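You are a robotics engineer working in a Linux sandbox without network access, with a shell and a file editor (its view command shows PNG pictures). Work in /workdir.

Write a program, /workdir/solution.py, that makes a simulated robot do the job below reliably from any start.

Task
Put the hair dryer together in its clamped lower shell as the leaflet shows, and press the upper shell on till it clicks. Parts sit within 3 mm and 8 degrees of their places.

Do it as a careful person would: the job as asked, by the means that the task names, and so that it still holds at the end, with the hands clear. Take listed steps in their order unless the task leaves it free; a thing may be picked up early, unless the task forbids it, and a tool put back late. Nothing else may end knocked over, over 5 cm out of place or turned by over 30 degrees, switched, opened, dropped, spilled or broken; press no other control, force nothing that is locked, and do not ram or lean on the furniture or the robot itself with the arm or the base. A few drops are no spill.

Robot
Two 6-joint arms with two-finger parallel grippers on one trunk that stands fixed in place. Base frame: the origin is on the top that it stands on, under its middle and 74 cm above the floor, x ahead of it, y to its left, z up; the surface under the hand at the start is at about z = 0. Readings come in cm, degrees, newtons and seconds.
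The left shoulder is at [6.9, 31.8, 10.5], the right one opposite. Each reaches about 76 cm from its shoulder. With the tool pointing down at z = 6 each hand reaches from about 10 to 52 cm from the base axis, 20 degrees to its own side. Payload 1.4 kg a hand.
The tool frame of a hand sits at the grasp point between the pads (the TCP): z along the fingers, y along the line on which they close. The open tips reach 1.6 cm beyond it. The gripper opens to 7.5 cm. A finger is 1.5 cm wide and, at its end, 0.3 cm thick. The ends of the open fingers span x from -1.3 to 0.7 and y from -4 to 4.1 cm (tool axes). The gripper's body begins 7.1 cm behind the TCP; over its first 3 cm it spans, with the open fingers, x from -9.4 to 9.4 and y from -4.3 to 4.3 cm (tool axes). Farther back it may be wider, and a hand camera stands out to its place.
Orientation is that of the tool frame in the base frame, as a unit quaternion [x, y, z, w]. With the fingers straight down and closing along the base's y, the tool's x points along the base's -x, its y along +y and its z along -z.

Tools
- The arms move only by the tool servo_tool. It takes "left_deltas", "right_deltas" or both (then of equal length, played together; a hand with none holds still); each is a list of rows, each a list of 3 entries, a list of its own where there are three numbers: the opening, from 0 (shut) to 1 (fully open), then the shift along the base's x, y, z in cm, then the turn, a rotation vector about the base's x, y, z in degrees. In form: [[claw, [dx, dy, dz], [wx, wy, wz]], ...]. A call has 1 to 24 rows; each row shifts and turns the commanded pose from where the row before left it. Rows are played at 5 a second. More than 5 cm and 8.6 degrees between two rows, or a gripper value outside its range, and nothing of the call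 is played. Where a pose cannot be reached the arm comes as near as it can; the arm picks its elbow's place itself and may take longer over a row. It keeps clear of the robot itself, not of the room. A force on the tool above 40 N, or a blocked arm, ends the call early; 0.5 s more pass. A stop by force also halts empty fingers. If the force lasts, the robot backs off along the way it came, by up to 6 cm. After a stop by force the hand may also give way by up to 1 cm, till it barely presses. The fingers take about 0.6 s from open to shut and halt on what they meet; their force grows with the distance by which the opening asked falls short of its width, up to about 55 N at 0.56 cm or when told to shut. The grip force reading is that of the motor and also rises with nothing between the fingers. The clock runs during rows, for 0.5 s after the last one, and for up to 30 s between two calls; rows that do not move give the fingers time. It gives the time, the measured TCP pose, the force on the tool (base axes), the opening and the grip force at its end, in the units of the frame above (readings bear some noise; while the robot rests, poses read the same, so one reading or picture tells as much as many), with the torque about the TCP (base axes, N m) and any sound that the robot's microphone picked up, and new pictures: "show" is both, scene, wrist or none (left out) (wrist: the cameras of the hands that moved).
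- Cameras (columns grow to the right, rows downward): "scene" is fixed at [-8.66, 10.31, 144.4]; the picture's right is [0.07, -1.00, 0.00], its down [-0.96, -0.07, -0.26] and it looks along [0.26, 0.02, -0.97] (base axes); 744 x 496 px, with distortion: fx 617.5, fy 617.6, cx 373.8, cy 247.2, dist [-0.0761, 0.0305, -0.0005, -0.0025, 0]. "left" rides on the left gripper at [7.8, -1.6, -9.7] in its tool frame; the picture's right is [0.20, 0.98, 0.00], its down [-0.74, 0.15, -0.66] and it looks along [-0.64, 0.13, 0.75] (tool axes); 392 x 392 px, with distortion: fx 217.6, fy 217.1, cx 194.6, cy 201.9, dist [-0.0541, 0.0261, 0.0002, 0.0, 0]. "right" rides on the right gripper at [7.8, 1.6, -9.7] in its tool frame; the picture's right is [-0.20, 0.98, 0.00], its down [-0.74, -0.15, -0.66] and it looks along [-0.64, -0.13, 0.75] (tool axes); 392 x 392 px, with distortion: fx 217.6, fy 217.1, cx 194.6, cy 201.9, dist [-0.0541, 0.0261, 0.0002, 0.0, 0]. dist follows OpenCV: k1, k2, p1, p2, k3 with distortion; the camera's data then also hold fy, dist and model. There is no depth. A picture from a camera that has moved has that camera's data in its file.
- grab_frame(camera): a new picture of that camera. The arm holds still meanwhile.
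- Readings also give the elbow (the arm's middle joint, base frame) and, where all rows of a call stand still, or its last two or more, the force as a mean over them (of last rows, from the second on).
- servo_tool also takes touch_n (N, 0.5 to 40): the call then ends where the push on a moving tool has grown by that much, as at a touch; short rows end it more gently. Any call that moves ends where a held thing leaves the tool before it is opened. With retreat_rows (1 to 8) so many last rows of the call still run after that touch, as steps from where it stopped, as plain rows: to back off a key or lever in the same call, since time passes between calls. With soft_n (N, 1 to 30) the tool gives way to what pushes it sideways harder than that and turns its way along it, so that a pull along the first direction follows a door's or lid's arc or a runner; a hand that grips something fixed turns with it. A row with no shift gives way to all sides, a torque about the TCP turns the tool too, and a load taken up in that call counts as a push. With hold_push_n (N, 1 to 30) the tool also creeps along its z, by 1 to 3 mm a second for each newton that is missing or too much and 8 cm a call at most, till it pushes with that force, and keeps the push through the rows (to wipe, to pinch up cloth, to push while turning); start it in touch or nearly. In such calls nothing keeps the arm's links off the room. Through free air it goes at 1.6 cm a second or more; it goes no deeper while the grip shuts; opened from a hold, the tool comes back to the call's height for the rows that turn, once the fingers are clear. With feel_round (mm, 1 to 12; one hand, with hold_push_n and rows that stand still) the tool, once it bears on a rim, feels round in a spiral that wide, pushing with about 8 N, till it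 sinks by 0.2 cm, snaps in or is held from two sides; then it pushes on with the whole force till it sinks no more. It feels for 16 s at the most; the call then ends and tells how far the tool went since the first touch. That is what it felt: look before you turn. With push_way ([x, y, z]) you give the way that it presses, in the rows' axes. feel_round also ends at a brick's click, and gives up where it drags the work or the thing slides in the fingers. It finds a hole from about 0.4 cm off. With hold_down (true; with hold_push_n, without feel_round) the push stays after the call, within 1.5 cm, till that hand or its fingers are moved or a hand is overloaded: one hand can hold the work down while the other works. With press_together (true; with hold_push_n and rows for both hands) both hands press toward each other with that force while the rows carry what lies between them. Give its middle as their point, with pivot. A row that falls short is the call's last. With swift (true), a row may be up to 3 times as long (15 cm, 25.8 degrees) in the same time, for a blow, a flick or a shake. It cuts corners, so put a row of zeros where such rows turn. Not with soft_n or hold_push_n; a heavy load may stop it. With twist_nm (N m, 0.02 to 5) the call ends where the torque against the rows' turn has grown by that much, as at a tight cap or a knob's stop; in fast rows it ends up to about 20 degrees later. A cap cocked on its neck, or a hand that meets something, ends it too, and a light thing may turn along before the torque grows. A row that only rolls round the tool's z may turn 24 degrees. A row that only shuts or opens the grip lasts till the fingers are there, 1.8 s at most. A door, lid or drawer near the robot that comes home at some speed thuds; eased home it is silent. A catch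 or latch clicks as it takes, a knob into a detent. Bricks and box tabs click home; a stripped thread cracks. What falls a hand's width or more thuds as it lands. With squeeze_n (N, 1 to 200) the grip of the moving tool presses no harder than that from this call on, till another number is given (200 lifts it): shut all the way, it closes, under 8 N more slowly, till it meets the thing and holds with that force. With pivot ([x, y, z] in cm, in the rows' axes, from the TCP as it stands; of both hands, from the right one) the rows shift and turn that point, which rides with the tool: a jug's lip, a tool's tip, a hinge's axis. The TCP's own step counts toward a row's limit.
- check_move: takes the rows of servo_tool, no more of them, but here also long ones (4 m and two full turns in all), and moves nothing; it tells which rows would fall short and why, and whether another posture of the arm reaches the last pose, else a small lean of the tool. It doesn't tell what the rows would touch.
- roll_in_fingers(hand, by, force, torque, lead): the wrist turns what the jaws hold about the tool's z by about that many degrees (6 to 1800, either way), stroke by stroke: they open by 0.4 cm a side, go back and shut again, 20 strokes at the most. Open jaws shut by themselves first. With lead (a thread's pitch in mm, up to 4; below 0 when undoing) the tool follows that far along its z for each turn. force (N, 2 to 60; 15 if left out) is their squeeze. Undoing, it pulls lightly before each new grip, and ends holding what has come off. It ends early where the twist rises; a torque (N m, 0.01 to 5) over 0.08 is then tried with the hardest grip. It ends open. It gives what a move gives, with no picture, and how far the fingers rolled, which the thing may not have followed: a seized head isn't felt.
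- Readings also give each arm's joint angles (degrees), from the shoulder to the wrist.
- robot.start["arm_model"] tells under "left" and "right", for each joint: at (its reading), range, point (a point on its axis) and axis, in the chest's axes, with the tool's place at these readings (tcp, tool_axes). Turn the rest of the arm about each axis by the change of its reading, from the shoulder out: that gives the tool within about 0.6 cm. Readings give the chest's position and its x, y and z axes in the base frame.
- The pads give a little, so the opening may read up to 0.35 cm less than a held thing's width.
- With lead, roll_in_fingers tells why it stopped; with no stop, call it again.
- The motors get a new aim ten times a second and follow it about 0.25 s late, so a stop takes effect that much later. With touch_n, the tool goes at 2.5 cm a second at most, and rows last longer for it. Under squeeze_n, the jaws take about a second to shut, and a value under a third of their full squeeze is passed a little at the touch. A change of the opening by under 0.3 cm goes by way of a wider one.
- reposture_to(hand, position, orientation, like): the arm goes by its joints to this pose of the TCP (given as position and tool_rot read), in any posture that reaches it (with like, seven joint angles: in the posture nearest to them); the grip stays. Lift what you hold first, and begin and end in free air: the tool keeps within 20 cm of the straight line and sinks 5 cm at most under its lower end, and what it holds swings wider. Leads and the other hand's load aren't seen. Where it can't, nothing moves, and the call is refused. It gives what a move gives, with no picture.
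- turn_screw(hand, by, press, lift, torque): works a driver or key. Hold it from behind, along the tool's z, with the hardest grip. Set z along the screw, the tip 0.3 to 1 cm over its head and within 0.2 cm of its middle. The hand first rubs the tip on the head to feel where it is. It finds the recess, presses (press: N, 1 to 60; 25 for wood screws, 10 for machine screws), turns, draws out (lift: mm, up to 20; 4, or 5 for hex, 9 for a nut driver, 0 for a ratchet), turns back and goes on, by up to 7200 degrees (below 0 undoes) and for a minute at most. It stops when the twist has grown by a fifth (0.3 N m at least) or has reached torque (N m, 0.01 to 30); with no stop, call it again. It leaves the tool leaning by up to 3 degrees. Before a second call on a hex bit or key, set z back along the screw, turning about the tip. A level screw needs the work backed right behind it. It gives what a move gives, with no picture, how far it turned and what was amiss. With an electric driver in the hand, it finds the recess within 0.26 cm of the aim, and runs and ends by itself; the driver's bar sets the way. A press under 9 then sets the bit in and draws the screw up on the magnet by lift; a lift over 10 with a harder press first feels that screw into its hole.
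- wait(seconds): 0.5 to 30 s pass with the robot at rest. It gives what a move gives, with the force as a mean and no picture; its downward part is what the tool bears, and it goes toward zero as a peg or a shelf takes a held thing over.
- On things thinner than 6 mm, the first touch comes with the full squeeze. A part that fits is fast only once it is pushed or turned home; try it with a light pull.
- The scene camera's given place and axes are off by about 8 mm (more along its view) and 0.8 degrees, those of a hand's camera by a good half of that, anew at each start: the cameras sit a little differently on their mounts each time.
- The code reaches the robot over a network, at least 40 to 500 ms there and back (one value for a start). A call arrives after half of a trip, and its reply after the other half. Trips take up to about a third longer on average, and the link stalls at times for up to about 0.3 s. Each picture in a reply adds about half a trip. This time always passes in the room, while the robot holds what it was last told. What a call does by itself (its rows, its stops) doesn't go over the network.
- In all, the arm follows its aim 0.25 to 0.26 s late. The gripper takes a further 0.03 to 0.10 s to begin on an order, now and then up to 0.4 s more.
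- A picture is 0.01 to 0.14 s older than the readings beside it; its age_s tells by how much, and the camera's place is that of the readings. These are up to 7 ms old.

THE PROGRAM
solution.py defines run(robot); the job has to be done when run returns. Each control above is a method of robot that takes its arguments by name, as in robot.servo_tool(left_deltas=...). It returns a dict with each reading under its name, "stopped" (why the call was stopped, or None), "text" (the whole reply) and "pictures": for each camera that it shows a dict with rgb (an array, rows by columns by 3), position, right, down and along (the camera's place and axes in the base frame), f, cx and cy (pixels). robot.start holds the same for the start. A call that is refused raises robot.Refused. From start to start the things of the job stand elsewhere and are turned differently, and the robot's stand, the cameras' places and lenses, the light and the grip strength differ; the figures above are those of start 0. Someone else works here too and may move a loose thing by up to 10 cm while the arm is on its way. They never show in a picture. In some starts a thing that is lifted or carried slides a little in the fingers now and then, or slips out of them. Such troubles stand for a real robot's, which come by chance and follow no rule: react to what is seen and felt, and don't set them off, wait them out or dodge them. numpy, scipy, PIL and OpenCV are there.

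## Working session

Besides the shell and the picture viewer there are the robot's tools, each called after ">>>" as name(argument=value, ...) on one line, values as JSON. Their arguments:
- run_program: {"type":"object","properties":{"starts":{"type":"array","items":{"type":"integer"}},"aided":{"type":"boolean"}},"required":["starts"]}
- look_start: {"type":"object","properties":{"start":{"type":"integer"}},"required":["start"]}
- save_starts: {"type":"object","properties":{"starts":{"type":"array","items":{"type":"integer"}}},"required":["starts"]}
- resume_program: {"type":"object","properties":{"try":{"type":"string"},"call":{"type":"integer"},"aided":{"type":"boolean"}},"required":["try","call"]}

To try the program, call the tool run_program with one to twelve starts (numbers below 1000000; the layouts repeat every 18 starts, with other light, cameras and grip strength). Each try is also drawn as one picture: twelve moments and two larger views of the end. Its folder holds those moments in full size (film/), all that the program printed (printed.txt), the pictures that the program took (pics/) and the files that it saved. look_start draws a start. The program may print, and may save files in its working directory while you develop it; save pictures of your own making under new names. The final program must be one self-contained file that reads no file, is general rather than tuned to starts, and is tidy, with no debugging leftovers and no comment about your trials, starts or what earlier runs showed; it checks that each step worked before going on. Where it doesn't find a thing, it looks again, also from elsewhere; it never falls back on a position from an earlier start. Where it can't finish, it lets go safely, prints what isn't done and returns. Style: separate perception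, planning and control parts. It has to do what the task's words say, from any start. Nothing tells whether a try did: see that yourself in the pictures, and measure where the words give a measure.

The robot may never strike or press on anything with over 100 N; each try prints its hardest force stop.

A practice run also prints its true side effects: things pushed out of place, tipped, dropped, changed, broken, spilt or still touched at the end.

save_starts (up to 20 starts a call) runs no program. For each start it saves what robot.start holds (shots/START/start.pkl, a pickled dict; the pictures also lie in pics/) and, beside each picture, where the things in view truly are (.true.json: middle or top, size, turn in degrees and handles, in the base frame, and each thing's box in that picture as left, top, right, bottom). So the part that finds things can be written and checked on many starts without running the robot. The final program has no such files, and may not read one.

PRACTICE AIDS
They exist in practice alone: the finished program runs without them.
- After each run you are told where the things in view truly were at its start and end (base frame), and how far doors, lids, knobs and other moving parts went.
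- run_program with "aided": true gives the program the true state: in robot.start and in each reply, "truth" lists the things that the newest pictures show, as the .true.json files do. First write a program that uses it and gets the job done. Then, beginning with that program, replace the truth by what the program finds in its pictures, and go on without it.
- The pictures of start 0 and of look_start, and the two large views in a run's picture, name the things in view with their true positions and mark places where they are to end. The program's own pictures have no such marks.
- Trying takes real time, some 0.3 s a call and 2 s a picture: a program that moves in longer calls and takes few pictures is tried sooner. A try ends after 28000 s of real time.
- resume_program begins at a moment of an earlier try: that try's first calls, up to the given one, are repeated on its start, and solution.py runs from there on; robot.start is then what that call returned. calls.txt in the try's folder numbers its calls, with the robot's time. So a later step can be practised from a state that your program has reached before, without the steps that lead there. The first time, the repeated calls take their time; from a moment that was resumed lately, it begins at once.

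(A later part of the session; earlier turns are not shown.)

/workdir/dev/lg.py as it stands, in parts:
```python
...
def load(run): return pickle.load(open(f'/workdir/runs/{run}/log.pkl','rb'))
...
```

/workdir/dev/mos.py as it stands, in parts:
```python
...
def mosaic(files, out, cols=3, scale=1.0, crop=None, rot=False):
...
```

```bash
cd /workdir && cat src/30_vision.py
```

```text
# ======================================================================================================================
# Perception: pictures, and fitting a shape to a picture
# ======================================================================================================================

class Lens:
    def __init__(self, data):
        self.focal = np.array([data['f'], data.get('fy', data['f'])])
        self.centre = np.array([data['cx'], data['cy']])
        self.distortion = np.array(data.get('dist', np.zeros(5)), float)
        self.size = np.array(data['rgb'].shape[1::-1])

    def _bend(self, x):
        k1, k2, p1, p2, k3 = self.distortion
        r2 = np.minimum((x * x).sum(-1, keepdims=True), 2.5)
        xy = 2 * x[..., :1] * x[..., 1:]
        return x * (1 + r2 * (k1 + r2 * (k2 + r2 * k3))) + xy * [p1, p2] + (r2 + 2 * x * x) * [p2, p1]

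    def project(self, points):
        return self._bend(points[..., :2] / np.maximum(points[..., 2:], .01)) * self.focal + self.centre

    def rays(self, uv):
        goal = x = (uv - self.centre) / self.focal
        for _ in range(5):
            x = x + goal - self._bend(x)
        return np.concatenate([x, np.ones_like(x[..., :1])], -1)

    def inside(self, uv, border=2):
        return ((uv >= border) & (uv <= self.size - 1 - border)).all(-1)

    def slopes(self, T, points):
        """Change of the points' pixels (n, 2, 6) with a twist of their frame T."""
        P = apply(T, points)
        g = np.eye(2) * (self.focal / P[:, 2:])[:, None]
        g = np.concatenate([g, -g @ P[:, :2, None] / P[:, 2:, None]], -1) @ T[:3, :3]
        return np.concatenate([g, np.cross(points[:, None], g)], -1)


def sample(image, uv):
    uv = uv.astype(np.float32)
    return cv2.remap(image, uv[..., 0], uv[..., 1], cv2.INTER_LINEAR, borderMode=cv2.BORDER_REPLICATE)


def tone_of(rgb):
    log = np.log(rgb + 12)
    return np.stack([log.mean(-1), log[..., 0] - log[..., 1], log[..., 1] - log[..., 2]], -1)


def table_tone(rgb, earlier=None):
    """The table's tone in a picture. The blue plates tell where to look for it."""
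    tones = tone_of(cv2.blur(rgb.astype(np.float32), (3, 3))[::3, ::3]).reshape(-1, 3)
    tone = tone_of(PAINT_RGB[PAINT['table']]) if earlier is None else earlier
    blue = tones[(length(tones[:, 1:] - tone[1:] + .33) < .16) & (tones[:, 0] > 4.3)]
    if len(blue) > 200:
        tone = np.r_[tone[0], np.median(blue[:, 1:], 0) + .335]
    for _ in range(3):
        alike = tones[(length(tones[:, 1:] - tone[1:]) < .035) & (tones[:, 0] > 4.6)]
        if len(alike) > 500:
            tone = np.r_[np.percentile(alike[:, 0], 60), np.median(alike[:, 1:], 0)]
    return tone


class Picture:
    """A picture with its colours set against the table's, and what is known of where it was taken."""

    def __init__(self, camera, data, table):
        self.camera, self.lens, self.raw, self.table = camera, Lens(data), data['rgb'], table
        self.pose = self.posture = self.gripper = None
        self.cover = np.full(self.raw.shape[:2], np.inf, np.float32)

    @cached_property
    def rgb(self):
        mean, red_green, green_blue = tone_of(PAINT_RGB[PAINT['table']]) - self.table
        log_gain = np.array([red_green, 0, -green_blue])
        return ((self.raw + 12.) * np.exp(log_gain - log_gain.mean() + mean) - 12).astype(np.float32)

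    @cached_property
    def paints(self):
        """For each paint, how likely each pixel is to show it."""
        tones = tone_of(cv2.GaussianBlur(self.raw.astype(np.float32), (0, 0), .6)) - self.table.astype(np.float32)
        odds = np.array([(1 + np.square((tones - mean) / spread).sum(-1) / 8) ** -5.5 / spread.prod()
                         for mean, spread in np.array(list(TONES.values()), np.float32)])
        return np.tensordot(PAINT_TONES, odds / (odds.sum(0) + .5), 1)

    def cover_with_balls(self, centres, radii):
        """Note how near the robot is in each pixel."""
        P = apply(inv(self.pose), centres)
        for k in np.argsort(-P[:, 2]):
            if P[k, 2] > 1.5 * radii[k] and length(P[k, :2]) < 2 * P[k, 2]:
                radius = 1.1 * self.lens.focal[0] * radii[k] * length(P[k]) / P[k, 2] ** 2 + 2
                cv2.circle(self.cover, self.lens.project(P[k]).astype(int), int(radius), float(P[k, 2]), -1)

    def silhouette(self, solids, margin):
        """Mask of solids that are given in the camera's frame."""
        mask = np.zeros(self.cover.shape, np.uint8)
        for vertices, faces, _ in solids:
            uv = np.clip(self.lens.project(vertices), -3000, 3000).round().astype(np.int32)
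            for face in faces[(vertices[faces, 2] > .5).all(1)]:
                cv2.fillConvexPoly(mask, uv[face], 1)
        return cv2.dilate(mask, np.ones((2 * margin + 1,) * 2, np.uint8)) > 0

    def shows(self, points):
        """Which points of the camera's frame are in the picture and not behind an arm."""
        uv = self.lens.project(points)
        column, row = np.moveaxis(np.clip(uv, 0, self.lens.size - 1).astype(int), -1, 0)
        return self.lens.inside(uv, 3) & (points[..., 2] > 2) & (points[..., 2] < self.cover[row, column])


def cast(rays, bodies, up):
    """Depth, body number, paint and light of what each ray (z = 1) meets. Bodies are (mesh, pose in the camera)."""
    triangles, marks = [], []
    for k, (mesh, T) in enumerate(bodies):
        corners, normals = apply(T, mesh.vertices)[mesh.faces], mesh.normals @ T[:3, :3].T
        front = ((normals * corners[:, 0]).sum(1) < -1e-4) & (corners[..., 2].max(1) > .5)
        triangles.append(corners[front])
        marks.append(np.c_[np.full(front.sum(), k), mesh.paints[front], .6 + .4 * np.clip(normals[front] @ up, -.4, 1)])
    triangles, marks = np.concatenate(triangles), np.concatenate(marks)
    flat = triangles[..., :2] / np.maximum(triangles[..., 2:], 1e-3)
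    low, high = flat.min(1), flat.max(1)
    inverse = inv(triangles.swapaxes(1, 2)).astype(np.float32)

    depth, met = np.full(len(rays), np.inf), np.tile([-1., PAINT['table'], 1.], (len(rays), 1))
    tile = np.floor(rays[:, :2] / .16) @ [1, 1000]
    for group in (np.flatnonzero(tile == k) for k in np.unique(tile)):
        near = np.flatnonzero(((low <= rays[group, :2].max(0)) & (high >= rays[group, :2].min(0))).all(1))
        if len(near):
            weights = inverse[near] @ rays[group].T.astype(np.float32)
            nearness = np.where(weights.min(1) >= -1e-6, weights.sum(1), 0)
            hit = nearness.max(0) > 0
            depth[group[hit]], met[group[hit]] = 1 / nearness.max(0)[hit], marks[near[nearness.argmax(0)[hit]]]
    return depth, met[:, 0].astype(int), met[:, 1].astype(int), met[:, 2]


def thinned(indices, limit):
    return indices[np.linspace(0, len(indices) - 1, min(limit, len(indices))).astype(int)]


class Outline:
    """The points on a mesh's edges that a picture should show, with what lies `gap` pixels to either side."""

    def __init__(self, picture, mesh, T, others, gap, limit):
        self.picture = picture
        front = ((mesh.points - inv(T)[:3, 3])[:, None] * mesh.normals[mesh.sides]).sum(-1) < 0
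        edge = (front[:, 0] != front[:, 1]) | mesh.sharp & front[:, 0]
        chosen = thinned(np.flatnonzero(edge & picture.shows(apply(T, mesh.points))), limit)
        self.points, self.runs = mesh.points[chosen], mesh.runs[chosen]
        P, (uv, normal, span) = apply(T, self.points), self.place(T)
        rays = np.concatenate([P / P[:, 2:], *(picture.lens.rays(uv + side * gap * normal) for side in (1, -1))])
        met = cast(rays, [(mesh, T), *others], picture.pose[2, :3])
        depth, owner, paint, light = (values.reshape(3, -1) for values in met)
        seen = ~((owner > 0) & (depth < P[:, 2] - .15)).any(0) & (depth[0] > P[:, 2] - .06) & (span > .4)
        self.points, self.runs, self.weight = self.points[seen], self.runs[seen], np.minimum(span[seen] / 3, 1.5)
        self.own, self.paint, self.light = owner[1:, seen] == 0, paint[1:, seen], light[1:, seen]

    def place(self, T):
        """Pixel, normal and length in pixels of each piece of edge."""
        uv = self.picture.lens.project(apply(T, self.points))
        run = (self.picture.lens.project(apply(T, self.points + .05 * self.runs)) - uv) / .05
        return uv, unit(run[:, ::-1] * [1, -1]), length(run)

    def match(self, T, reach):
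        """For each point: where the picture has such an edge, its normal, the trust in it and the most that can be."""
        uv, normal, _ = self.place(T)
        offsets = np.arange(-reach - 1, reach + 1.01, .5)
        across = uv[:, None] + offsets[:, None] * normal[:, None]
        profile = sum(sample(self.picture.rgb, across + k * normal[:, None, ::-1] * [1, -1]) for k in (-.8, .8)) / 2
        sides = np.where(self.own[..., None], PAINT_RGB[self.paint] * self.light[..., None], [profile[:, -1], profile[:, 0]])
        step, slope = sides[0] - sides[1], profile[:, 2:] - profile[:, :-2]
        alike = (unit(slope - .5 * slope.mean(-1, keepdims=True)) * unit(step - .5 * step.mean(-1, keepdims=True))[:, None]).sum(-1)
        strength = length(slope)
        before, peak, after = strength[:, :-2], strength[:, 1:-1], strength[:, 2:]
        clear = np.clip(peak / (.25 * length(step)[:, None] + 1e-6), 0, 1.5) * np.clip(alike[:, 1:-1] / .4 - .4, 0, 1)
        merit = (peak >= before) * (peak > after) * (peak > 3) * clear * np.exp(-.5 * (offsets[2:-2] / reach) ** 2)
        best = np.arange(len(uv)), merit.argmax(1)
        bulge = np.minimum(before[best] - 2 * peak[best] + after[best], -1e-6)
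        found = offsets[2:-2][best[1]] + np.clip(.25 * (before[best] - after[best]) / bulge, -.5, .5)
        due = self.weight * (length(step) > 14) * self.own.any(0)
        trust = due * (merit[best] > .15) * np.minimum(peak[best] / 14, 1) * np.minimum(2 * clear[best], 1)
        return uv + found[:, None] * normal, normal, trust, due


class Stencil:
    """Probes that a mesh's paints should fill, on its faces and inside its outline, and should not fill outside it."""

    def __init__(self, picture, mesh, T, others):
        self.picture, self.T = picture, T
        middle = apply(T, mesh.middle)
        radius = picture.lens.focal[0] * mesh.radius / max(middle[2], mesh.radius)
        self.gap = np.clip(radius / 10, 1.2, 3.5)
        outline = Outline(picture, mesh, T, others, self.gap, 500)
        uv, normal, _ = outline.place(T)
        differ = (PAINT_TONES[outline.paint[0]] * PAINT_TONES[outline.paint[1]]).sum(1) == 0
        side, k = np.nonzero(outline.own & (differ | ~outline.own[::-1]))
        self.size = outline.weight[k].sum()
        if len(k) < 10:
            self.size = 0
            return
        side, k = thinned(side, 120), thinned(k, 120)
        inward, weight = self.gap * normal[k] * (1 - 2 * side[:, None]), .6 * outline.weight[k] / outline.weight[k].sum()

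        mesh_uv = grid(*(np.linspace(low, high, 15)[1:-1] for low, high in zip(uv.min(0), uv.max(0))))
        rays = picture.lens.rays(mesh_uv)
        depth, owner, paint, _ = cast(rays, [(mesh, T), *others], picture.pose[2, :3])
        on = np.flatnonzero(owner == 0)
        on = on[picture.shows(rays[on] * depth[on, None])]
        self.points = np.concatenate([outline.points[k]] * 2 + [apply(inv(T), rays[on] * depth[on, None])])
        self.uv = np.concatenate([uv[k] + inward, uv[k] - inward, mesh_uv[on]])
        self.paint = np.concatenate([outline.paint[side, k]] * 2 + [paint[on]])
        self.weight = np.r_[weight, -weight, np.full(len(on), .4 / max(len(on), 1))]

    def scores(self, uv):
        column, row = (np.clip(uv[..., k] + .5, 0, self.picture.lens.size[k] - 1).astype(int) for k in (0, 1))
        return self.picture.paints[self.paint, row, column] @ self.weight

    def search(self, spread, rng):
        """Score and pose of the best place within a covariance, and how many pixels away that is."""
        slopes = self.picture.lens.slopes(self.T, self.points).astype(np.float32)
        values, vectors = np.linalg.eigh(spread)
        root = vectors * np.sqrt(np.maximum(values, 0))
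        pixels = (slopes @ root).reshape(-1, 6).astype(np.float32)
        values, vectors = np.linalg.eigh(pixels.T @ pixels / len(self.uv))
        count = int(np.clip(8 * np.sqrt(1 + values / self.gap ** 2).prod(), 100, 5000))
        tries = np.vstack([np.zeros(6), 1.2 * rng.normal(size=(count, 6))])
        for width in (1., .7, .45, .25, None):
            moves = (tries.astype(np.float32) @ pixels.T).reshape(len(tries), -1, 2)
            scores = self.scores(self.uv.astype(np.float32) + moves)
            order = np.argsort(.004 * np.square(tries).sum(1) - scores)
            if width:
                noise = rng.normal(size=(240, 6)) / np.sqrt(2 + 3 * values / (width * self.gap) ** 2) @ vectors.T
                tries = np.vstack([tries[order[:8]], np.tile(tries[order[:8]], (30, 1)) + noise])
        best = order[0]
        return scores[best], self.T @ twist(root @ tries[best]), length(moves[best]).mean()


@dataclass
class Fit:
    T: np.ndarray            # the mesh's pose in the camera
    information: np.ndarray  # what the picture alone says about a twist of that pose ...
    pull: np.ndarray         # ... and where it would take it
    colours: float           # how well the colours agree, up to 1
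    edges: float             # share of the expected edges that are there
    size: float              # how much outline is in view

    @property
    def quality(self):
        return (self.colours + self.edges) / 2


def fit_edges(picture, mesh, others, T, prior, spread, reaches=(3, 2, 1.5, 1.5)):
    """Draw a pose T onto the picture's edges, against a prior pose with that covariance."""
    for k, reach in enumerate(reaches):
        if k % 2 == 0:
            outline = Outline(picture, mesh, T, others, 1.1, 2500)
            if len(outline.points) < 10:
                return None
        goal, normal, trust, due = outline.match(T, reach)
        scale = max(.5, reach / 3.3)
        for _ in range(3):
            miss = ((goal - picture.lens.project(apply(T, outline.points))) * normal).sum(1)
            weight = trust / (scale ** 2 + miss ** 2) * min(1, 2 / np.sqrt(trust.sum() + 1e-9))
            J = (picture.lens.slopes(T, outline.points) * normal[..., None]).sum(1)
            information, pull = J.T @ (J * weight[:, None]), J.T @ (weight * miss)
            change = np.linalg.solve(spread @ information + np.eye(6), spread @ pull + untwist(inv(T) @ prior))
            T, miss, pull = T @ twist(change), miss - J @ change, pull - information @ change
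    stencil = Stencil(picture, mesh, T, others)
    edges = np.minimum(1.5 * trust, due)[abs(miss) < .8].sum() / (due.sum() + 1e-9)
    return Fit(T, information, pull, stencil.scores(stencil.uv) if stencil.size else 0., edges, due.sum())


def fit_colours(picture, mesh, others, T, spread, rng):
    """Score and pose of the best match of a mesh's colours near T."""
    score = -1.
    for share in (1., .15):
        stencil = Stencil(picture, mesh, T, others)
        if not stencil.size:
            break
        score, T, pixels = stencil.search(share * spread, rng)
        if pixels < 3 * stencil.gap:
            break
    return score, T


# ======================================================================================================================
# Perception: the filter over arms, cameras and things
# ======================================================================================================================

def camera_pose(data):
    return pose(Rotation.from_matrix(np.transpose([data['right'], data['down'], data['along']])), data['position'])


def read_pose(reply, hand):
    return pose(Rotation.from_quat(reply[f'{hand}_tool_rot']), reply[f'{hand}_position'])


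def covariance(T, sigmas):
    """Covariance of a twist of T, from spreads in cm and degrees along its parent's axes."""
    root = np.kron(np.eye(2), T[:3, :3].T) * np.multiply(sigmas, [1, 1, 1, DEG, DEG, DEG])
    return root @ root.T


@dataclass
class Posture:
    """An arm's joint readings, the way each joint last moved, and the torque of gravity on it."""
    q: np.ndarray
    way: np.ndarray
    load: np.ndarray


class Belief:
    """Extended Kalman filter. A joint is off from its reading by an offset, sag, play and a passing slack."""
    SLACK = .09

    def __init__(self, start):
        self.x, self.P = np.zeros(0), np.zeros((0, 0))
        self.index, self.origin, self.holder, self.posture = {}, {}, {}, {}
        for hand in HANDS:
            for term, sigmas in (('offset', [2.] * 6), ('sag', [0, .12, .15, .6, .6, .6]), ('play', [.15] * 6),
                                 ('slack', [self.SLACK] * 6), ('stand', [.2, .2, .3])):
                self._reset((hand, term), np.diag(np.square(sigmas)))
            mount = inv(read_pose(start, hand)) @ camera_pose(start['pictures'][hand])
            self.put((hand, 'mount'), mount, [.5, .5, .5, .6, .6, .6])
        self.put('scene', camera_pose(start['pictures']['scene']), [.8, .8, 1.2, .7, .7, .7])

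    def _reset(self, key, spread):
        if key not in self.index:
            self.index[key] = np.arange(len(spread)) + len(self.x)
            self.x, self.P = np.pad(self.x, (0, len(spread))), np.pad(self.P, (0, len(spread)))
        at = self.index[key]
        self.x[at], self.P[at], self.P[:, at] = 0, 0, 0
        self.P[np.ix_(at, at)] = spread

    def put(self, key, T, sigmas, holder=None):
        """Start afresh with a body at T, on the table or in a hand."""
        self._reset(key, covariance(T, sigmas))
        self.origin[key], self.holder[key] = T, holder

    def loosen(self, key, sigmas):
        """Allow for a body having moved by about that much along its parent's axes."""
        self.P[np.ix_(self.index[key], self.index[key])] += covariance(self.local(key), sigmas)

    def read(self, hand, q):
        old = self.posture.get(hand)
        way = np.clip(old.way + (q - old.q) / .25, -1, 1) if old else np.zeros(6)
        self.assume(hand, Posture(q, way, gravity_torques(hand, q)))

    def assume(self, hand, posture):
        change = abs(posture.q - self.posture.get(hand, posture).q)
        at, kept = self.index[hand, 'slack'], np.exp(-change / 6 - change.max() / 30)
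        self.x[at] *= kept
        self.P[at] *= kept[:, None]
        self.P[:, at] *= kept
        self.P[at, at] += self.SLACK ** 2 * (1 - kept ** 2)
        self.posture[hand] = posture

    def _value(self, key, x):
        return (self.x if x is None else x)[..., self.index[key]]

    def joint_error(self, hand, load, x=None):
        offset, sag, play, slack = (self._value((hand, term), x) for term in ('offset', 'sag', 'play', 'slack'))
        return offset + sag * load + play * self.posture[hand].way + slack

    def joints(self, hand, x=None):
        return self.posture[hand].q + self.joint_error(hand, self.posture[hand].load, x)

    def tool(self, hand, x=None):
        return shift(*np.moveaxis(self._value((hand, 'stand'), x), -1, 0)) @ tool_pose(hand, self.joints(hand, x))

    def readings_for(self, hand, T):
        """The joint readings at which the tool truly is at T."""
        q = joint_angles(hand, shift(*-self._value((hand, 'stand'), None)) @ T)
        return q - self.joint_error(hand, gravity_torques(hand, q))

    def local(self, key, x=None):
        return self.origin[key] @ twist(self._value(key, x))

    def body(self, key, x=None):
        return self.tool(self.holder[key], x) @ self.local(key, x) if self.holder[key] else self.local(key, x)

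    def camera(self, name, x=None):
        return self.tool(name, x) @ self.local((name, 'mount'), x) if name in HANDS else self.local(name, x)

    def linearise(self, relation):
        """A pose that depends on the state, and the change of its twist with the state."""
        T = relation(self.x)
        return T, untwist(inv(T) @ relation(self.x + 1e-4 * np.eye(len(self.x)))).T * 1e4

    def predict(self, relation):
        T, G = self.linearise(relation)
        return T, G @ self.P @ G.T

    def absorb(self, relation, T, information, pull=np.zeros(6)):
        """Take in a measurement of such a pose."""
        before = self.x
        for _ in range(2):
            predicted, G = self.linearise(relation)
            gain = self.P @ G.T @ inv(np.eye(6) + information @ G @ self.P @ G.T)
            self.x = before + gain @ (pull - information @ (untwist(inv(T) @ predicted) - G @ (self.x - before)))
        self.P = self.P - gain @ information @ G @ self.P
        self.P = (self.P + self.P.T) / 2

    def hand_over(self, key, holder):
        """From now on a body moves with that hand, or with none."""
        T, G = self.linearise(lambda x: inv(self.tool(holder, x)) @ self.body(key, x) if holder else self.body(key, x))
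        change = np.eye(len(self.x))
        change[self.index[key]] = G
        self.P, self.x[self.index[key]] = change @ self.P @ change.T, 0
        self.origin[key], self.holder[key] = T, holder
```

```bash
cd /workdir && cat dev/ex.py && cat tmp/e2.py && cat dev/lg.py dev/mos.py tmp/t0.py && cat solution.py && python tmp/t0.py | head -80
```

```text
import pickle, os, time
from kin import *
XC = {'left': pose(Rot.from_matrix([[.203,-.738,-.643],[.979,.153,.134],[-.001,-.657,.754]]).as_matrix(), [7.823,-1.619,-9.583]),
      'right': pose(Rot.from_matrix([[-.202,-.739,-.643],[.979,-.153,-.133],[0,-.657,.754]]).as_matrix(), [7.817,1.626,-9.625])}
GP = np.array([[0,y,1.6] for y in (-4.1,4.1)]+[[x,y,z] for x in (-9.4,1) for y in (-6,6) for z in (-7.1,-10)]+[[x,y,-7.5] for x in (6,10) for y in (-3,3)]+[[-13,y,z] for y in (-3,3) for z in (-14,-22)])
def delta(A, B): return list(B[:3,3]-A[:3,3]), list(Rot.from_matrix(B[:3,:3]@A[:3,:3].T).as_rotvec(degrees=True))
class Ex:
    def __init__(s, robot):
        s.r = robot; s.last = robot.start; s.log = [robot.start]
        s.cmd = {h: read_T(h, s.last) for h in BASE}
        s.claw = {h: min(1, s.last[h+'_opening']/7.5) for h in BASE}
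        s.truth = {}; s.note(robot.start)
    def note(s, r):
        for t in r.get('truth', []): s.truth[t['name']] = t
    def keep(s, r, tag=None):
        r['tag'] = tag; r['cmd'] = dict(s.cmd); s.log.append(r); s.last = {**s.last, **r}; s.note(r)
        return r
    def play(s, h, Ts, claw=None, still=1, show='none', tag=None, quiet=False, **kw):
        if claw is not None: s.claw[h] = claw
        Ts = list(Ts); Ts += [Ts[-1] if Ts else s.cmd[h]]*still
        while Ts:
            part, Ts = Ts[:24], Ts[24:]
            rows = [[s.claw[h], *delta(a, b)] for a, b in zip([s.cmd[h]]+part, part)]
            r = s.r.servo_tool(**{h+'_deltas': rows}, show='none' if Ts else show, **kw)
            bad = r['stopped'] or 'out of reach' in r['text']
            s.cmd[h] = read_T(h, r) if bad else part[-1]
            s.keep(r, tag)
            if bad: print('STOPPED', r['stopped'], [l for l in r['text'].split('\n') if 'reach' in l]); break
        if not quiet:
            d = delta(s.cmd[h], read_T(h, r))
            print(len(s.log)-1, tag, h, 'cmd', s.cmd[h][:3,3].round(2), 'err', np.round(d[0],2), np.round(d[1],1), 'F', r.get(h+'_force'), 'op', r.get(h+'_opening'), 't', r['t'])
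        return r
    def jpath(s, h, q0, q1, step=3.5):
        n = 1
        while True:
            Ts = [fk(h, q0+(q1-q0)*k/n) for k in range(n+1)]
            if all(np.linalg.norm(d[0])<step and np.linalg.norm(d[1])<8.2 for d in map(delta, Ts, Ts[1:])): return Ts[1:]
            n += 1
    def line(s, h, T, step=2., A=None):
        A = s.cmd[h] if A is None else A
        p, w = map(np.array, delta(A, T)); n = max(1, int(np.ceil(max(np.linalg.norm(p)/step, np.linalg.norm(w)/8))))
        return [pose(Rot.from_rotvec(w*k/n, degrees=True).as_matrix()@A[:3,:3], A[:3,3]+p*k/n) for k in range(1, n+1)]
    def clear(s, h, T, zmin=9):
        P = GP@T[:3,:3].T+T[:3,3]
        c = P[:,2].min()-zmin
        L = s.leaf
        l = (P-[L[0],L[1],0])@rz(L[2])      # x along the board, y to its back
        d = np.maximum(np.maximum(abs(l[:,0])-21, (-9.65+l[:,2]*.45)-l[:,1]), l[:,2]-26.5)
        return min(c, d.min()-2.5)
    def goto(s, h, T, zmin=9, **kw):
        q0, q1 = ik(h, s.cmd[h]), ik(h, T)
        if margin(q1) < 1 or s.clear(h, T, zmin) < 0: return None
        for lift in (0, 10, 20, 30):
            up = np.array([0, -lift*.6, 0, 0, 0, 0])
            a, b = q0+up, q1+up
            Ts = s.jpath(h, q0, q1) if lift == 0 else s.jpath(h, q0, a)+s.jpath(h, a, b)+s.jpath(h, b, q1)
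            lim = min(0, s.clear(h, s.cmd[h], zmin))-.3
            if all(s.clear(h, X, zmin) >= lim for X in Ts): return s.play(h, Ts, **kw)
        print('no path'); return None
    def view(s, h, target, dist, yaw, pitch=0, roll=0, px=(0, -.42)):
        az = np.degrees(np.arctan2(target[1]-BASE[h][1], target[0]-BASE[h][0]))
        R = rz(az)@ry(-pitch)@rx(roll)@rz(yaw)@DOWN
        v = np.array([*px, 1]); v = XC[h][:3,:3]@v/np.linalg.norm(v)*dist+XC[h][:3,3]
        return pose(R, np.array(target)-R@v)
    def save(s, name='log.pkl'): pickle.dump(s.log, open(name, 'wb'))
import sys,time,pickle; sys.path.insert(0,'dev')
from sol import *
from mos import mosaic
np.set_printoptions(precision=2, suppress=True, linewidth=170)
rng=np.random.default_rng(0); ims=[]
for run in ('004_start10','005_start2','005_start3'):
    L=pickle.load(open(f'runs/{run}/log.pkl','rb')); B=Belief(L[0]); n=[t for t in L[0]['truth'] if t['name']=='nozzle grille'][0]['centre']
    B.put('fix',shift(n[0]+9,n[1]-19.6,0),[1,1,.02,.02,.02,1]); tone={}
    for i,r in enumerate(L):
        for h in HANDS:
            if h+'_position' in r: B.read(h,joint_angles(h,read_pose(r,h)))
        for h,p in r.get('pictures',{}).items():
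            if h=='scene' or r.get('tag') not in ('fix','grip'): continue
            tone[h]=table_tone(p['rgb'],tone.get(h)); pic=Picture(h,p,tone[h]); pic.pose=B.camera(h); g=gripper_mesh(h,r[h+'_opening']); t=time.time()
            if r['tag']=='grip':
                rel=lambda x: inv(B.local((h,'mount'),x)); T0,S=B.predict(rel); m,oth=g,[]
            else:
                rel=lambda x: inv(B.camera(h,x))@B.body('fix',x); T0,S=B.predict(rel); m,oth=LOWER_SHELL.mesh,[(g,inv(B.local((h,'mount'))))]
            sc,T=fit_colours(pic,m,oth,T0,S,rng); f=fit_edges(pic,m,oth,T,T0,S); e=untwist(inv(T0)@f.T); B.absorb(rel,f.T,f.information,f.pull)
            if run!='004_start10' or i%6==0 or r['tag']=='grip': print(i,h,r['tag'],tone[h],'%.2f col %.2f edge %.2f n %d'%(sc,f.colours,f.edges,f.size),e[:3],e[3:]/DEG,'chi',(e@np.linalg.solve(S,e)).round(1),round(time.time()-t,2))
    for k,i in B.index.items():
        if k[1]!='slack': s=[1,1,1,57.3,57.3,57.3] if k in B.origin else 1; print(k,B.x[i]*s,np.sqrt(np.diag(B.P)[i])*s)
import pickle, sys
from kin import *
from mos import mosaic
np.set_printoptions(precision=3, suppress=True, linewidth=170)
def load(run): return pickle.load(open(f'/workdir/runs/{run}/log.pkl','rb'))
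def pics(L, tag=None, h=None):
    return [(i, c, r) for i, r in enumerate(L) for c in r.get('pictures', {}) if c != 'scene' and (tag is None or r.get('tag') == tag) and h in (None, c)]
import sys
from PIL import Image, ImageDraw
def mosaic(files, out, cols=3, scale=1.0, crop=None, rot=False):
    ims=[]
    for f in files:
        im=Image.open(f).convert('RGB') if isinstance(f,str) else Image.fromarray(f)
        if crop: im=im.crop(crop)
        if rot: im=im.rotate(180)
        im=im.resize((int(im.width*scale),int(im.height*scale)),Image.BICUBIC)
        if isinstance(f,str): ImageDraw.Draw(im).text((3,3),f.split('/')[-1],fill=(255,255,0))
        ims.append(im)
    w=max(i.width for i in ims); h=max(i.height for i in ims)
    W=Image.new('RGB',(w*cols,h*((len(ims)+cols-1)//cols)))
    for i,im in enumerate(ims): W.paste(im,((i%cols)*w,(i//cols)*h))
    W.save(out)
import json,glob,sys
def truth(s):
    d={}
    for f in glob.glob(f'shots/{s}/pics/*.true.json'):
        j=json.load(open(f))
        for t in (j if isinstance(j,list) else j.get('things',j)): d[t['name']]=t
    return d
names=['nozzle grille','heater coil','fan motor','cool-air button','heat switch','speed switch','capacitor','cord sleeve','upper dryer shell','leaflet']
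for s in list(range(24))+[27]:
    d=truth(s)
    print(s,' | '.join('%s %s y%d t%d'%(n[:4],','.join('%.0f'%v for v in d[n]['centre'][:2]),d[n]['yaw'],d[n].get('tilt',0)) if n in d else n[:4]+' -' for n in names))
import sys; sys.path.insert(0, '/workdir/dev')
from ex import *
def run(robot):
    e = Ex(robot); h = 'left'; e.leaf = (62, 18, -90); rng = np.random.default_rng(0)
    def J(qs, tag, **kw): return e.play(h, [fk(h, q) for q in qs], tag=tag, quiet=True, **{'still': 0, **kw})
    try:
        T = pose(ry(-5)@DOWN, [33, 19, 12.5]); e.goto(h, T, zmin=5); q0 = ik(h, T)
        for j in (0, 1, 2, 3, 5):
            q = q0.copy()
            for k, s in enumerate([1]*10+[-1]*18+[1]*8):
                q[j] += s*(.08 if j in (0, 3, 5) else .13); J([q], f'stair{j}')
        for k in range(24):
            way = rng.choice([-1, 1], 6); q = q0+rng.uniform(-.3, .3, 6)
            n = (2, 6)[k % 2]
            J([q-way*1.5]*3+[q-way*1.5*(1-i/n) for i in range(1, n+1)], f'approach{n}', show='wrist' if k < 12 else 'none')
        for k in range(12):
            q = q0+rng.uniform(-.3, .3, 6); db = np.array([.27,.55,.5,.3,.27,.35])
            J([q+db*a*s for a, s in zip(np.linspace(2.6, .8, 10), [1, -1]*5) for _ in range(2)]+[q], 'dither')
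        for k in range(3):
            e.play(h, e.line(h, pose(p=(0, 0, 1))@T), tag='top', quiet=True)
            for i in range(12): e.play(h, e.line(h, pose(p=(0, 0, -.3))@e.cmd[h], step=(.31, .16, .08)[k]), still=0, tag=f'down{k}', quiet=True)
    finally:
        e.save()
0 nozz 32,39 y-90 t0 | heat 17,35 y167 t0 | fan  27,26 y53 t0 | cool 21,-24 y-49 t0 | heat 19,17 y27 t0 | spee 24,10 y33 t0 | capa 48,8 y-162 t0 | cord 23,-31 y174 t0 | uppe 55,-22 y62 t1 | leaf -
1 nozz 32,39 y-90 t0 | heat 16,38 y138 t0 | fan  29,27 y-23 t0 | cool 43,5 y-141 t0 | heat 18,14 y125 t0 | spee 36,2 y19 t0 | capa 39,9 y-75 t0 | cord 28,-32 y-160 t0 | uppe 55,-26 y99 t0 | leaf -
2 nozz 26,34 y-90 t0 | heat 34,51 y93 t4 | fan  15,18 y154 t0 | cool 29,2 y125 t0 | heat 38,1 y-99 t0 | spee 8,-2 y-122 t0 | capa 25,-26 y141 t0 | cord 12,-13 y119 t0 | uppe 46,-29 y92 t0 | leaf 54,15 y-96 t0
3 nozz 32,29 y-90 t0 | heat 59,39 y-152 t0 | fan  35,48 y-72 t0 | cool 41,1 y32 t0 | heat 15,-42 y168 t0 | spee 55,-14 y51 t0 | capa 45,-7 y-20 t0 | cord 41,-45 y-86 t0 | uppe 40,-26 y-90 t0 | leaf 60,11 y-91 t0
4 nozz 32,39 y-90 t0 | heat 44,62 y-125 t0 | fan  24,56 y-176 t0 | cool 8,8 y179 t0 | heat 19,1 y45 t0 | spee 56,-16 y-6 t0 | capa 41,3 y-29 t0 | cord 33,-33 y-83 t0 | uppe 40,-16 y-90 t0 | leaf -
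5 nozz 32,39 y-90 t0 | heat 21,58 y-60 t0 | fan  59,55 y96 t0 | cool 28,7 y131 t0 | heat 28,-31 y138 t11 | spee 41,10 y-124 t0 | capa 31,26 y-91 t0 | cord 15,-17 y-29 t0 | uppe 41,-17 y-89 t0 | leaf -
6 nozz 32,39 y-90 t0 | heat 33,27 y177 t0 | fan  45,57 y40 t0 | cool 32,-36 y-142 t0 | heat 18,22 y-144 t0 | spee 28,-34 y-160 t0 | capa 38,8 y-71 t0 | cord 16,-29 y107 t0 | uppe 52,-19 y-4 t2 | leaf -
7 nozz 26,34 y-90 t0 | heat 24,24 y8 t0 | fan  26,55 y-74 t0 | cool 17,2 y151 t0 | heat 26,-38 y-163 t0 | spee 20,-12 y179 t0 | capa 43,-35 y-82 t0 | cord 35,2 y-66 t0 | uppe 49,-19 y-95 t1 | leaf 56,16 y-88 t0
8 nozz 32,39 y-90 t0 | heat 58,52 y-144 t0 | fan  16,24 y-25 t0 | cool 19,5 y-31 t0 | heat 49,8 y-74 t0 | spee - | capa 28,-33 y134 t0 | cord 24,-14 y134 t0 | uppe 49,-22 y15 t0 | leaf -
9 nozz 21,2 y0 t0 | heat 16,23 y65 t0 | fan  23,-13 y96 t0 | cool 59,-17 y-42 t0 | heat 45,-15 y-133 t0 | spee 55,0 y4 t0 | capa 62,10 y115 t0 | cord 56,18 y39 t0 | uppe 85,15 y136 t0 | leaf 43,34 y-3 t0
10 nozz 26,44 y-90 t0 | heat 12,47 y-170 t0 | fan  30,64 y-117 t0 | cool 20,16 y132 t0 | heat 24,4 y63 t0 | spee 41,9 y62 t0 | capa 32,-24 y-20 t0 | cord 17,-20 y153 t0 | uppe 55,-13 y99 t1 | leaf 58,23 y-91 t0
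11 nozz 26,44 y-90 t0 | heat 21,63 y-4 t0 | fan  32,68 y-96 t0 | cool 33,5 y65 t0 | heat 37,5 y8 t0 | spee 45,28 y-129 t0 | capa 32,-17 y-101 t0 | cord 32,10 y-153 t0 | uppe 51,-12 y-74 t1 | leaf -
12 nozz 32,39 y-90 t0 | heat 56,49 y-82 t0 | fan  44,51 y-90 t0 | cool 34,8 y-17 t0 | heat 40,9 y33 t0 | spee 44,5 y-107 t0 | capa 18,12 y-29 t0 | cord 18,-15 y160 t0 | uppe 50,-18 y-3 t2 | leaf -
13 nozz 26,29 y-90 t0 | heat 28,15 y124 t0 | fan  17,44 y-65 t0 | cool 17,-22 y71 t0 | heat 16,-1 y173 t0 | spee 16,-27 y-41 t0 | capa 41,-38 y94 t0 | cord 16,-35 y-141 t0 | uppe 35,-26 y-90 t0 | leaf 56,19 y-94 t0
14 nozz 32,39 y-90 t0 | heat 31,34 y-63 t11 | fan  47,62 y-112 t0 | cool 37,2 y-44 t0 | heat 22,-26 y-40 t0 | spee 48,-1 y-2 t0 | capa 39,10 y148 t0 | cord 42,-36 y63 t0 | uppe 53,-20 y79 t0 | leaf -
15 nozz 32,39 y-90 t0 | heat 50,18 y64 t66 | fan  26,59 y-161 t0 | cool 17,-8 y38 t0 | heat 45,-14 y-101 t0 | spee - | capa 26,-16 y-69 t0 | cord 25,3 y-118 t0 | uppe 51,-29 y94 t0 | leaf 62,17 y-90 t0
16 nozz 26,34 y-90 t0 | heat 24,24 y-132 t0 | fan  16,49 y1 t0 | cool 19,-28 y151 t0 | heat 23,3 y-21 t0 | spee - | capa 41,5 y-28 t0 | cord - | uppe 35,-20 y-90 t0 | leaf 57,12 y-87 t0
17 nozz 32,39 y-90 t0 | heat 47,5 y-129 t0 | fan  27,27 y-107 t0 | cool - | heat 35,8 y-57 t0 | spee 16,4 y124 t0 | capa - | cord 23,-21 y148 t0 | uppe 57,-24 y-34 t0 | leaf 63,18 y-90 t0
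18 nozz 32,39 y-90 t0 | heat 17,35 y167 t0 | fan  27,26 y53 t0 | cool 21,-24 y-49 t0 | heat 19,17 y27 t0 | spee 24,10 y33 t0 | capa 48,8 y-162 t0 | cord - | uppe 55,-22 y62 t1 | leaf -
19 nozz 32,39 y-90 t0 | heat 16,38 y138 t0 | fan  29,27 y-23 t0 | cool - | heat 18,14 y125 t0 | spee 36,2 y19 t0 | capa - | cord 28,-32 y-160 t0 | uppe 55,-26 y99 t0 | leaf -
20 nozz 26,34 y-90 t0 | heat 34,51 y93 t4 | fan  15,18 y154 t0 | cool - | heat - | spee 8,-2 y-122 t0 | capa 25,-26 y141 t0 | cord 12,-13 y119 t0 | uppe 46,-29 y92 t0 | leaf 54,15 y-96 t0
21 nozz 32,29 y-90 t0 | heat 59,39 y-152 t0 | fan  35,48 y-72 t0 | cool 41,1 y32 t0 | heat 15,-42 y168 t0 | spee 55,-14 y51 t0 | capa 45,-7 y-20 t0 | cord 41,-45 y-86 t0 | uppe 40,-26 y-90 t0 | leaf 60,11 y-91 t0
22 nozz 32,39 y-90 t0 | heat 44,62 y-125 t0 | fan  24,56 y-176 t0 | cool 8,8 y179 t0 | heat 19,1 y45 t0 | spee 56,-16 y-6 t0 | capa - | cord 33,-33 y-83 t0 | uppe 40,-16 y-90 t0 | leaf -
23 nozz 32,39 y-90 t0 | heat 21,58 y-60 t0 | fan  59,55 y96 t0 | cool 28,7 y131 t0 | heat 28,-31 y138 t11 | spee 41,10 y-124 t0 | capa 31,26 y-91 t0 | cord 15,-17 y-29 t0 | uppe 41,-17 y-89 t0 | leaf -
27 nozz 21,2 y0 t0 | heat 16,23 y65 t0 | fan  23,-13 y96 t0 | cool 59,-17 y-42 t0 | heat 45,-15 y-133 t0 | spee 55,0 y4 t0 | capa 62,10 y115 t0 | cord 56,18 y39 t0 | uppe 85,15 y136 t0 | leaf 43,34 y-3 t0
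```

View /workdir/start0/pics/000_scene.png

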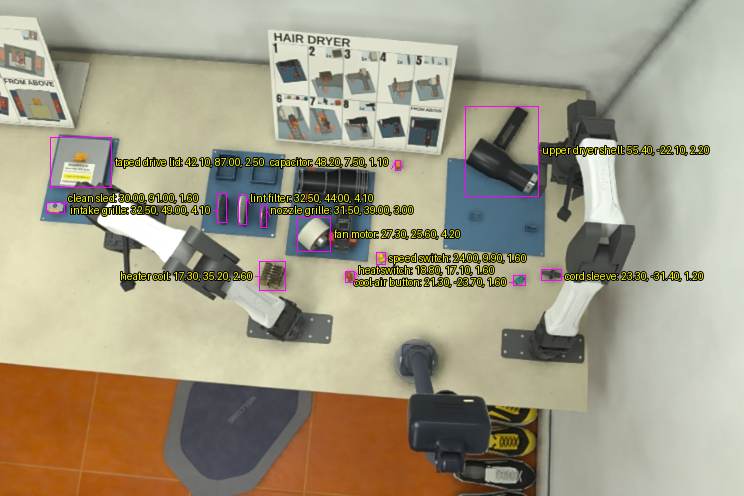

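```bash
cd /workdir && rm -f tmp/a.png tmp/b.png && python - <<'E'
import sys,pickle; sys.path.insert(0,'dev')
from mos import mosaic
ims=[pickle.load(open(f'shots/{s}/start.pkl','rb'))['pictures']['scene']['rgb'] for s in (3,5,9,15)]
mosaic(ims,'tmp/a.png',cols=2,scale=1.3)
L=pickle.load(open('runs/004_start10/log.pkl','rb'))
ims=[]
seen={}
for r in L:
    for c,p in r.get('pictures',{}).items():
        if c!='scene':
            t=r.get('tag'); seen[t]=seen.get(t,0)+1
            if seen[t] in (1,4) and t!='grip': ims.append(p['rgb'])
print(seen)
mosaic(ims[:16],'tmp/b.png',cols=4,scale=1.1)
E
```

```text
{None: 2, 'grip': 10, 'fix': 35, 'fr0': 1, 'heater coil': 6, 'fan motor': 6, 'lint filter': 6, 'capacitor': 6, 'cord sleeve': 6, 'upper dryer shell': 6}
```

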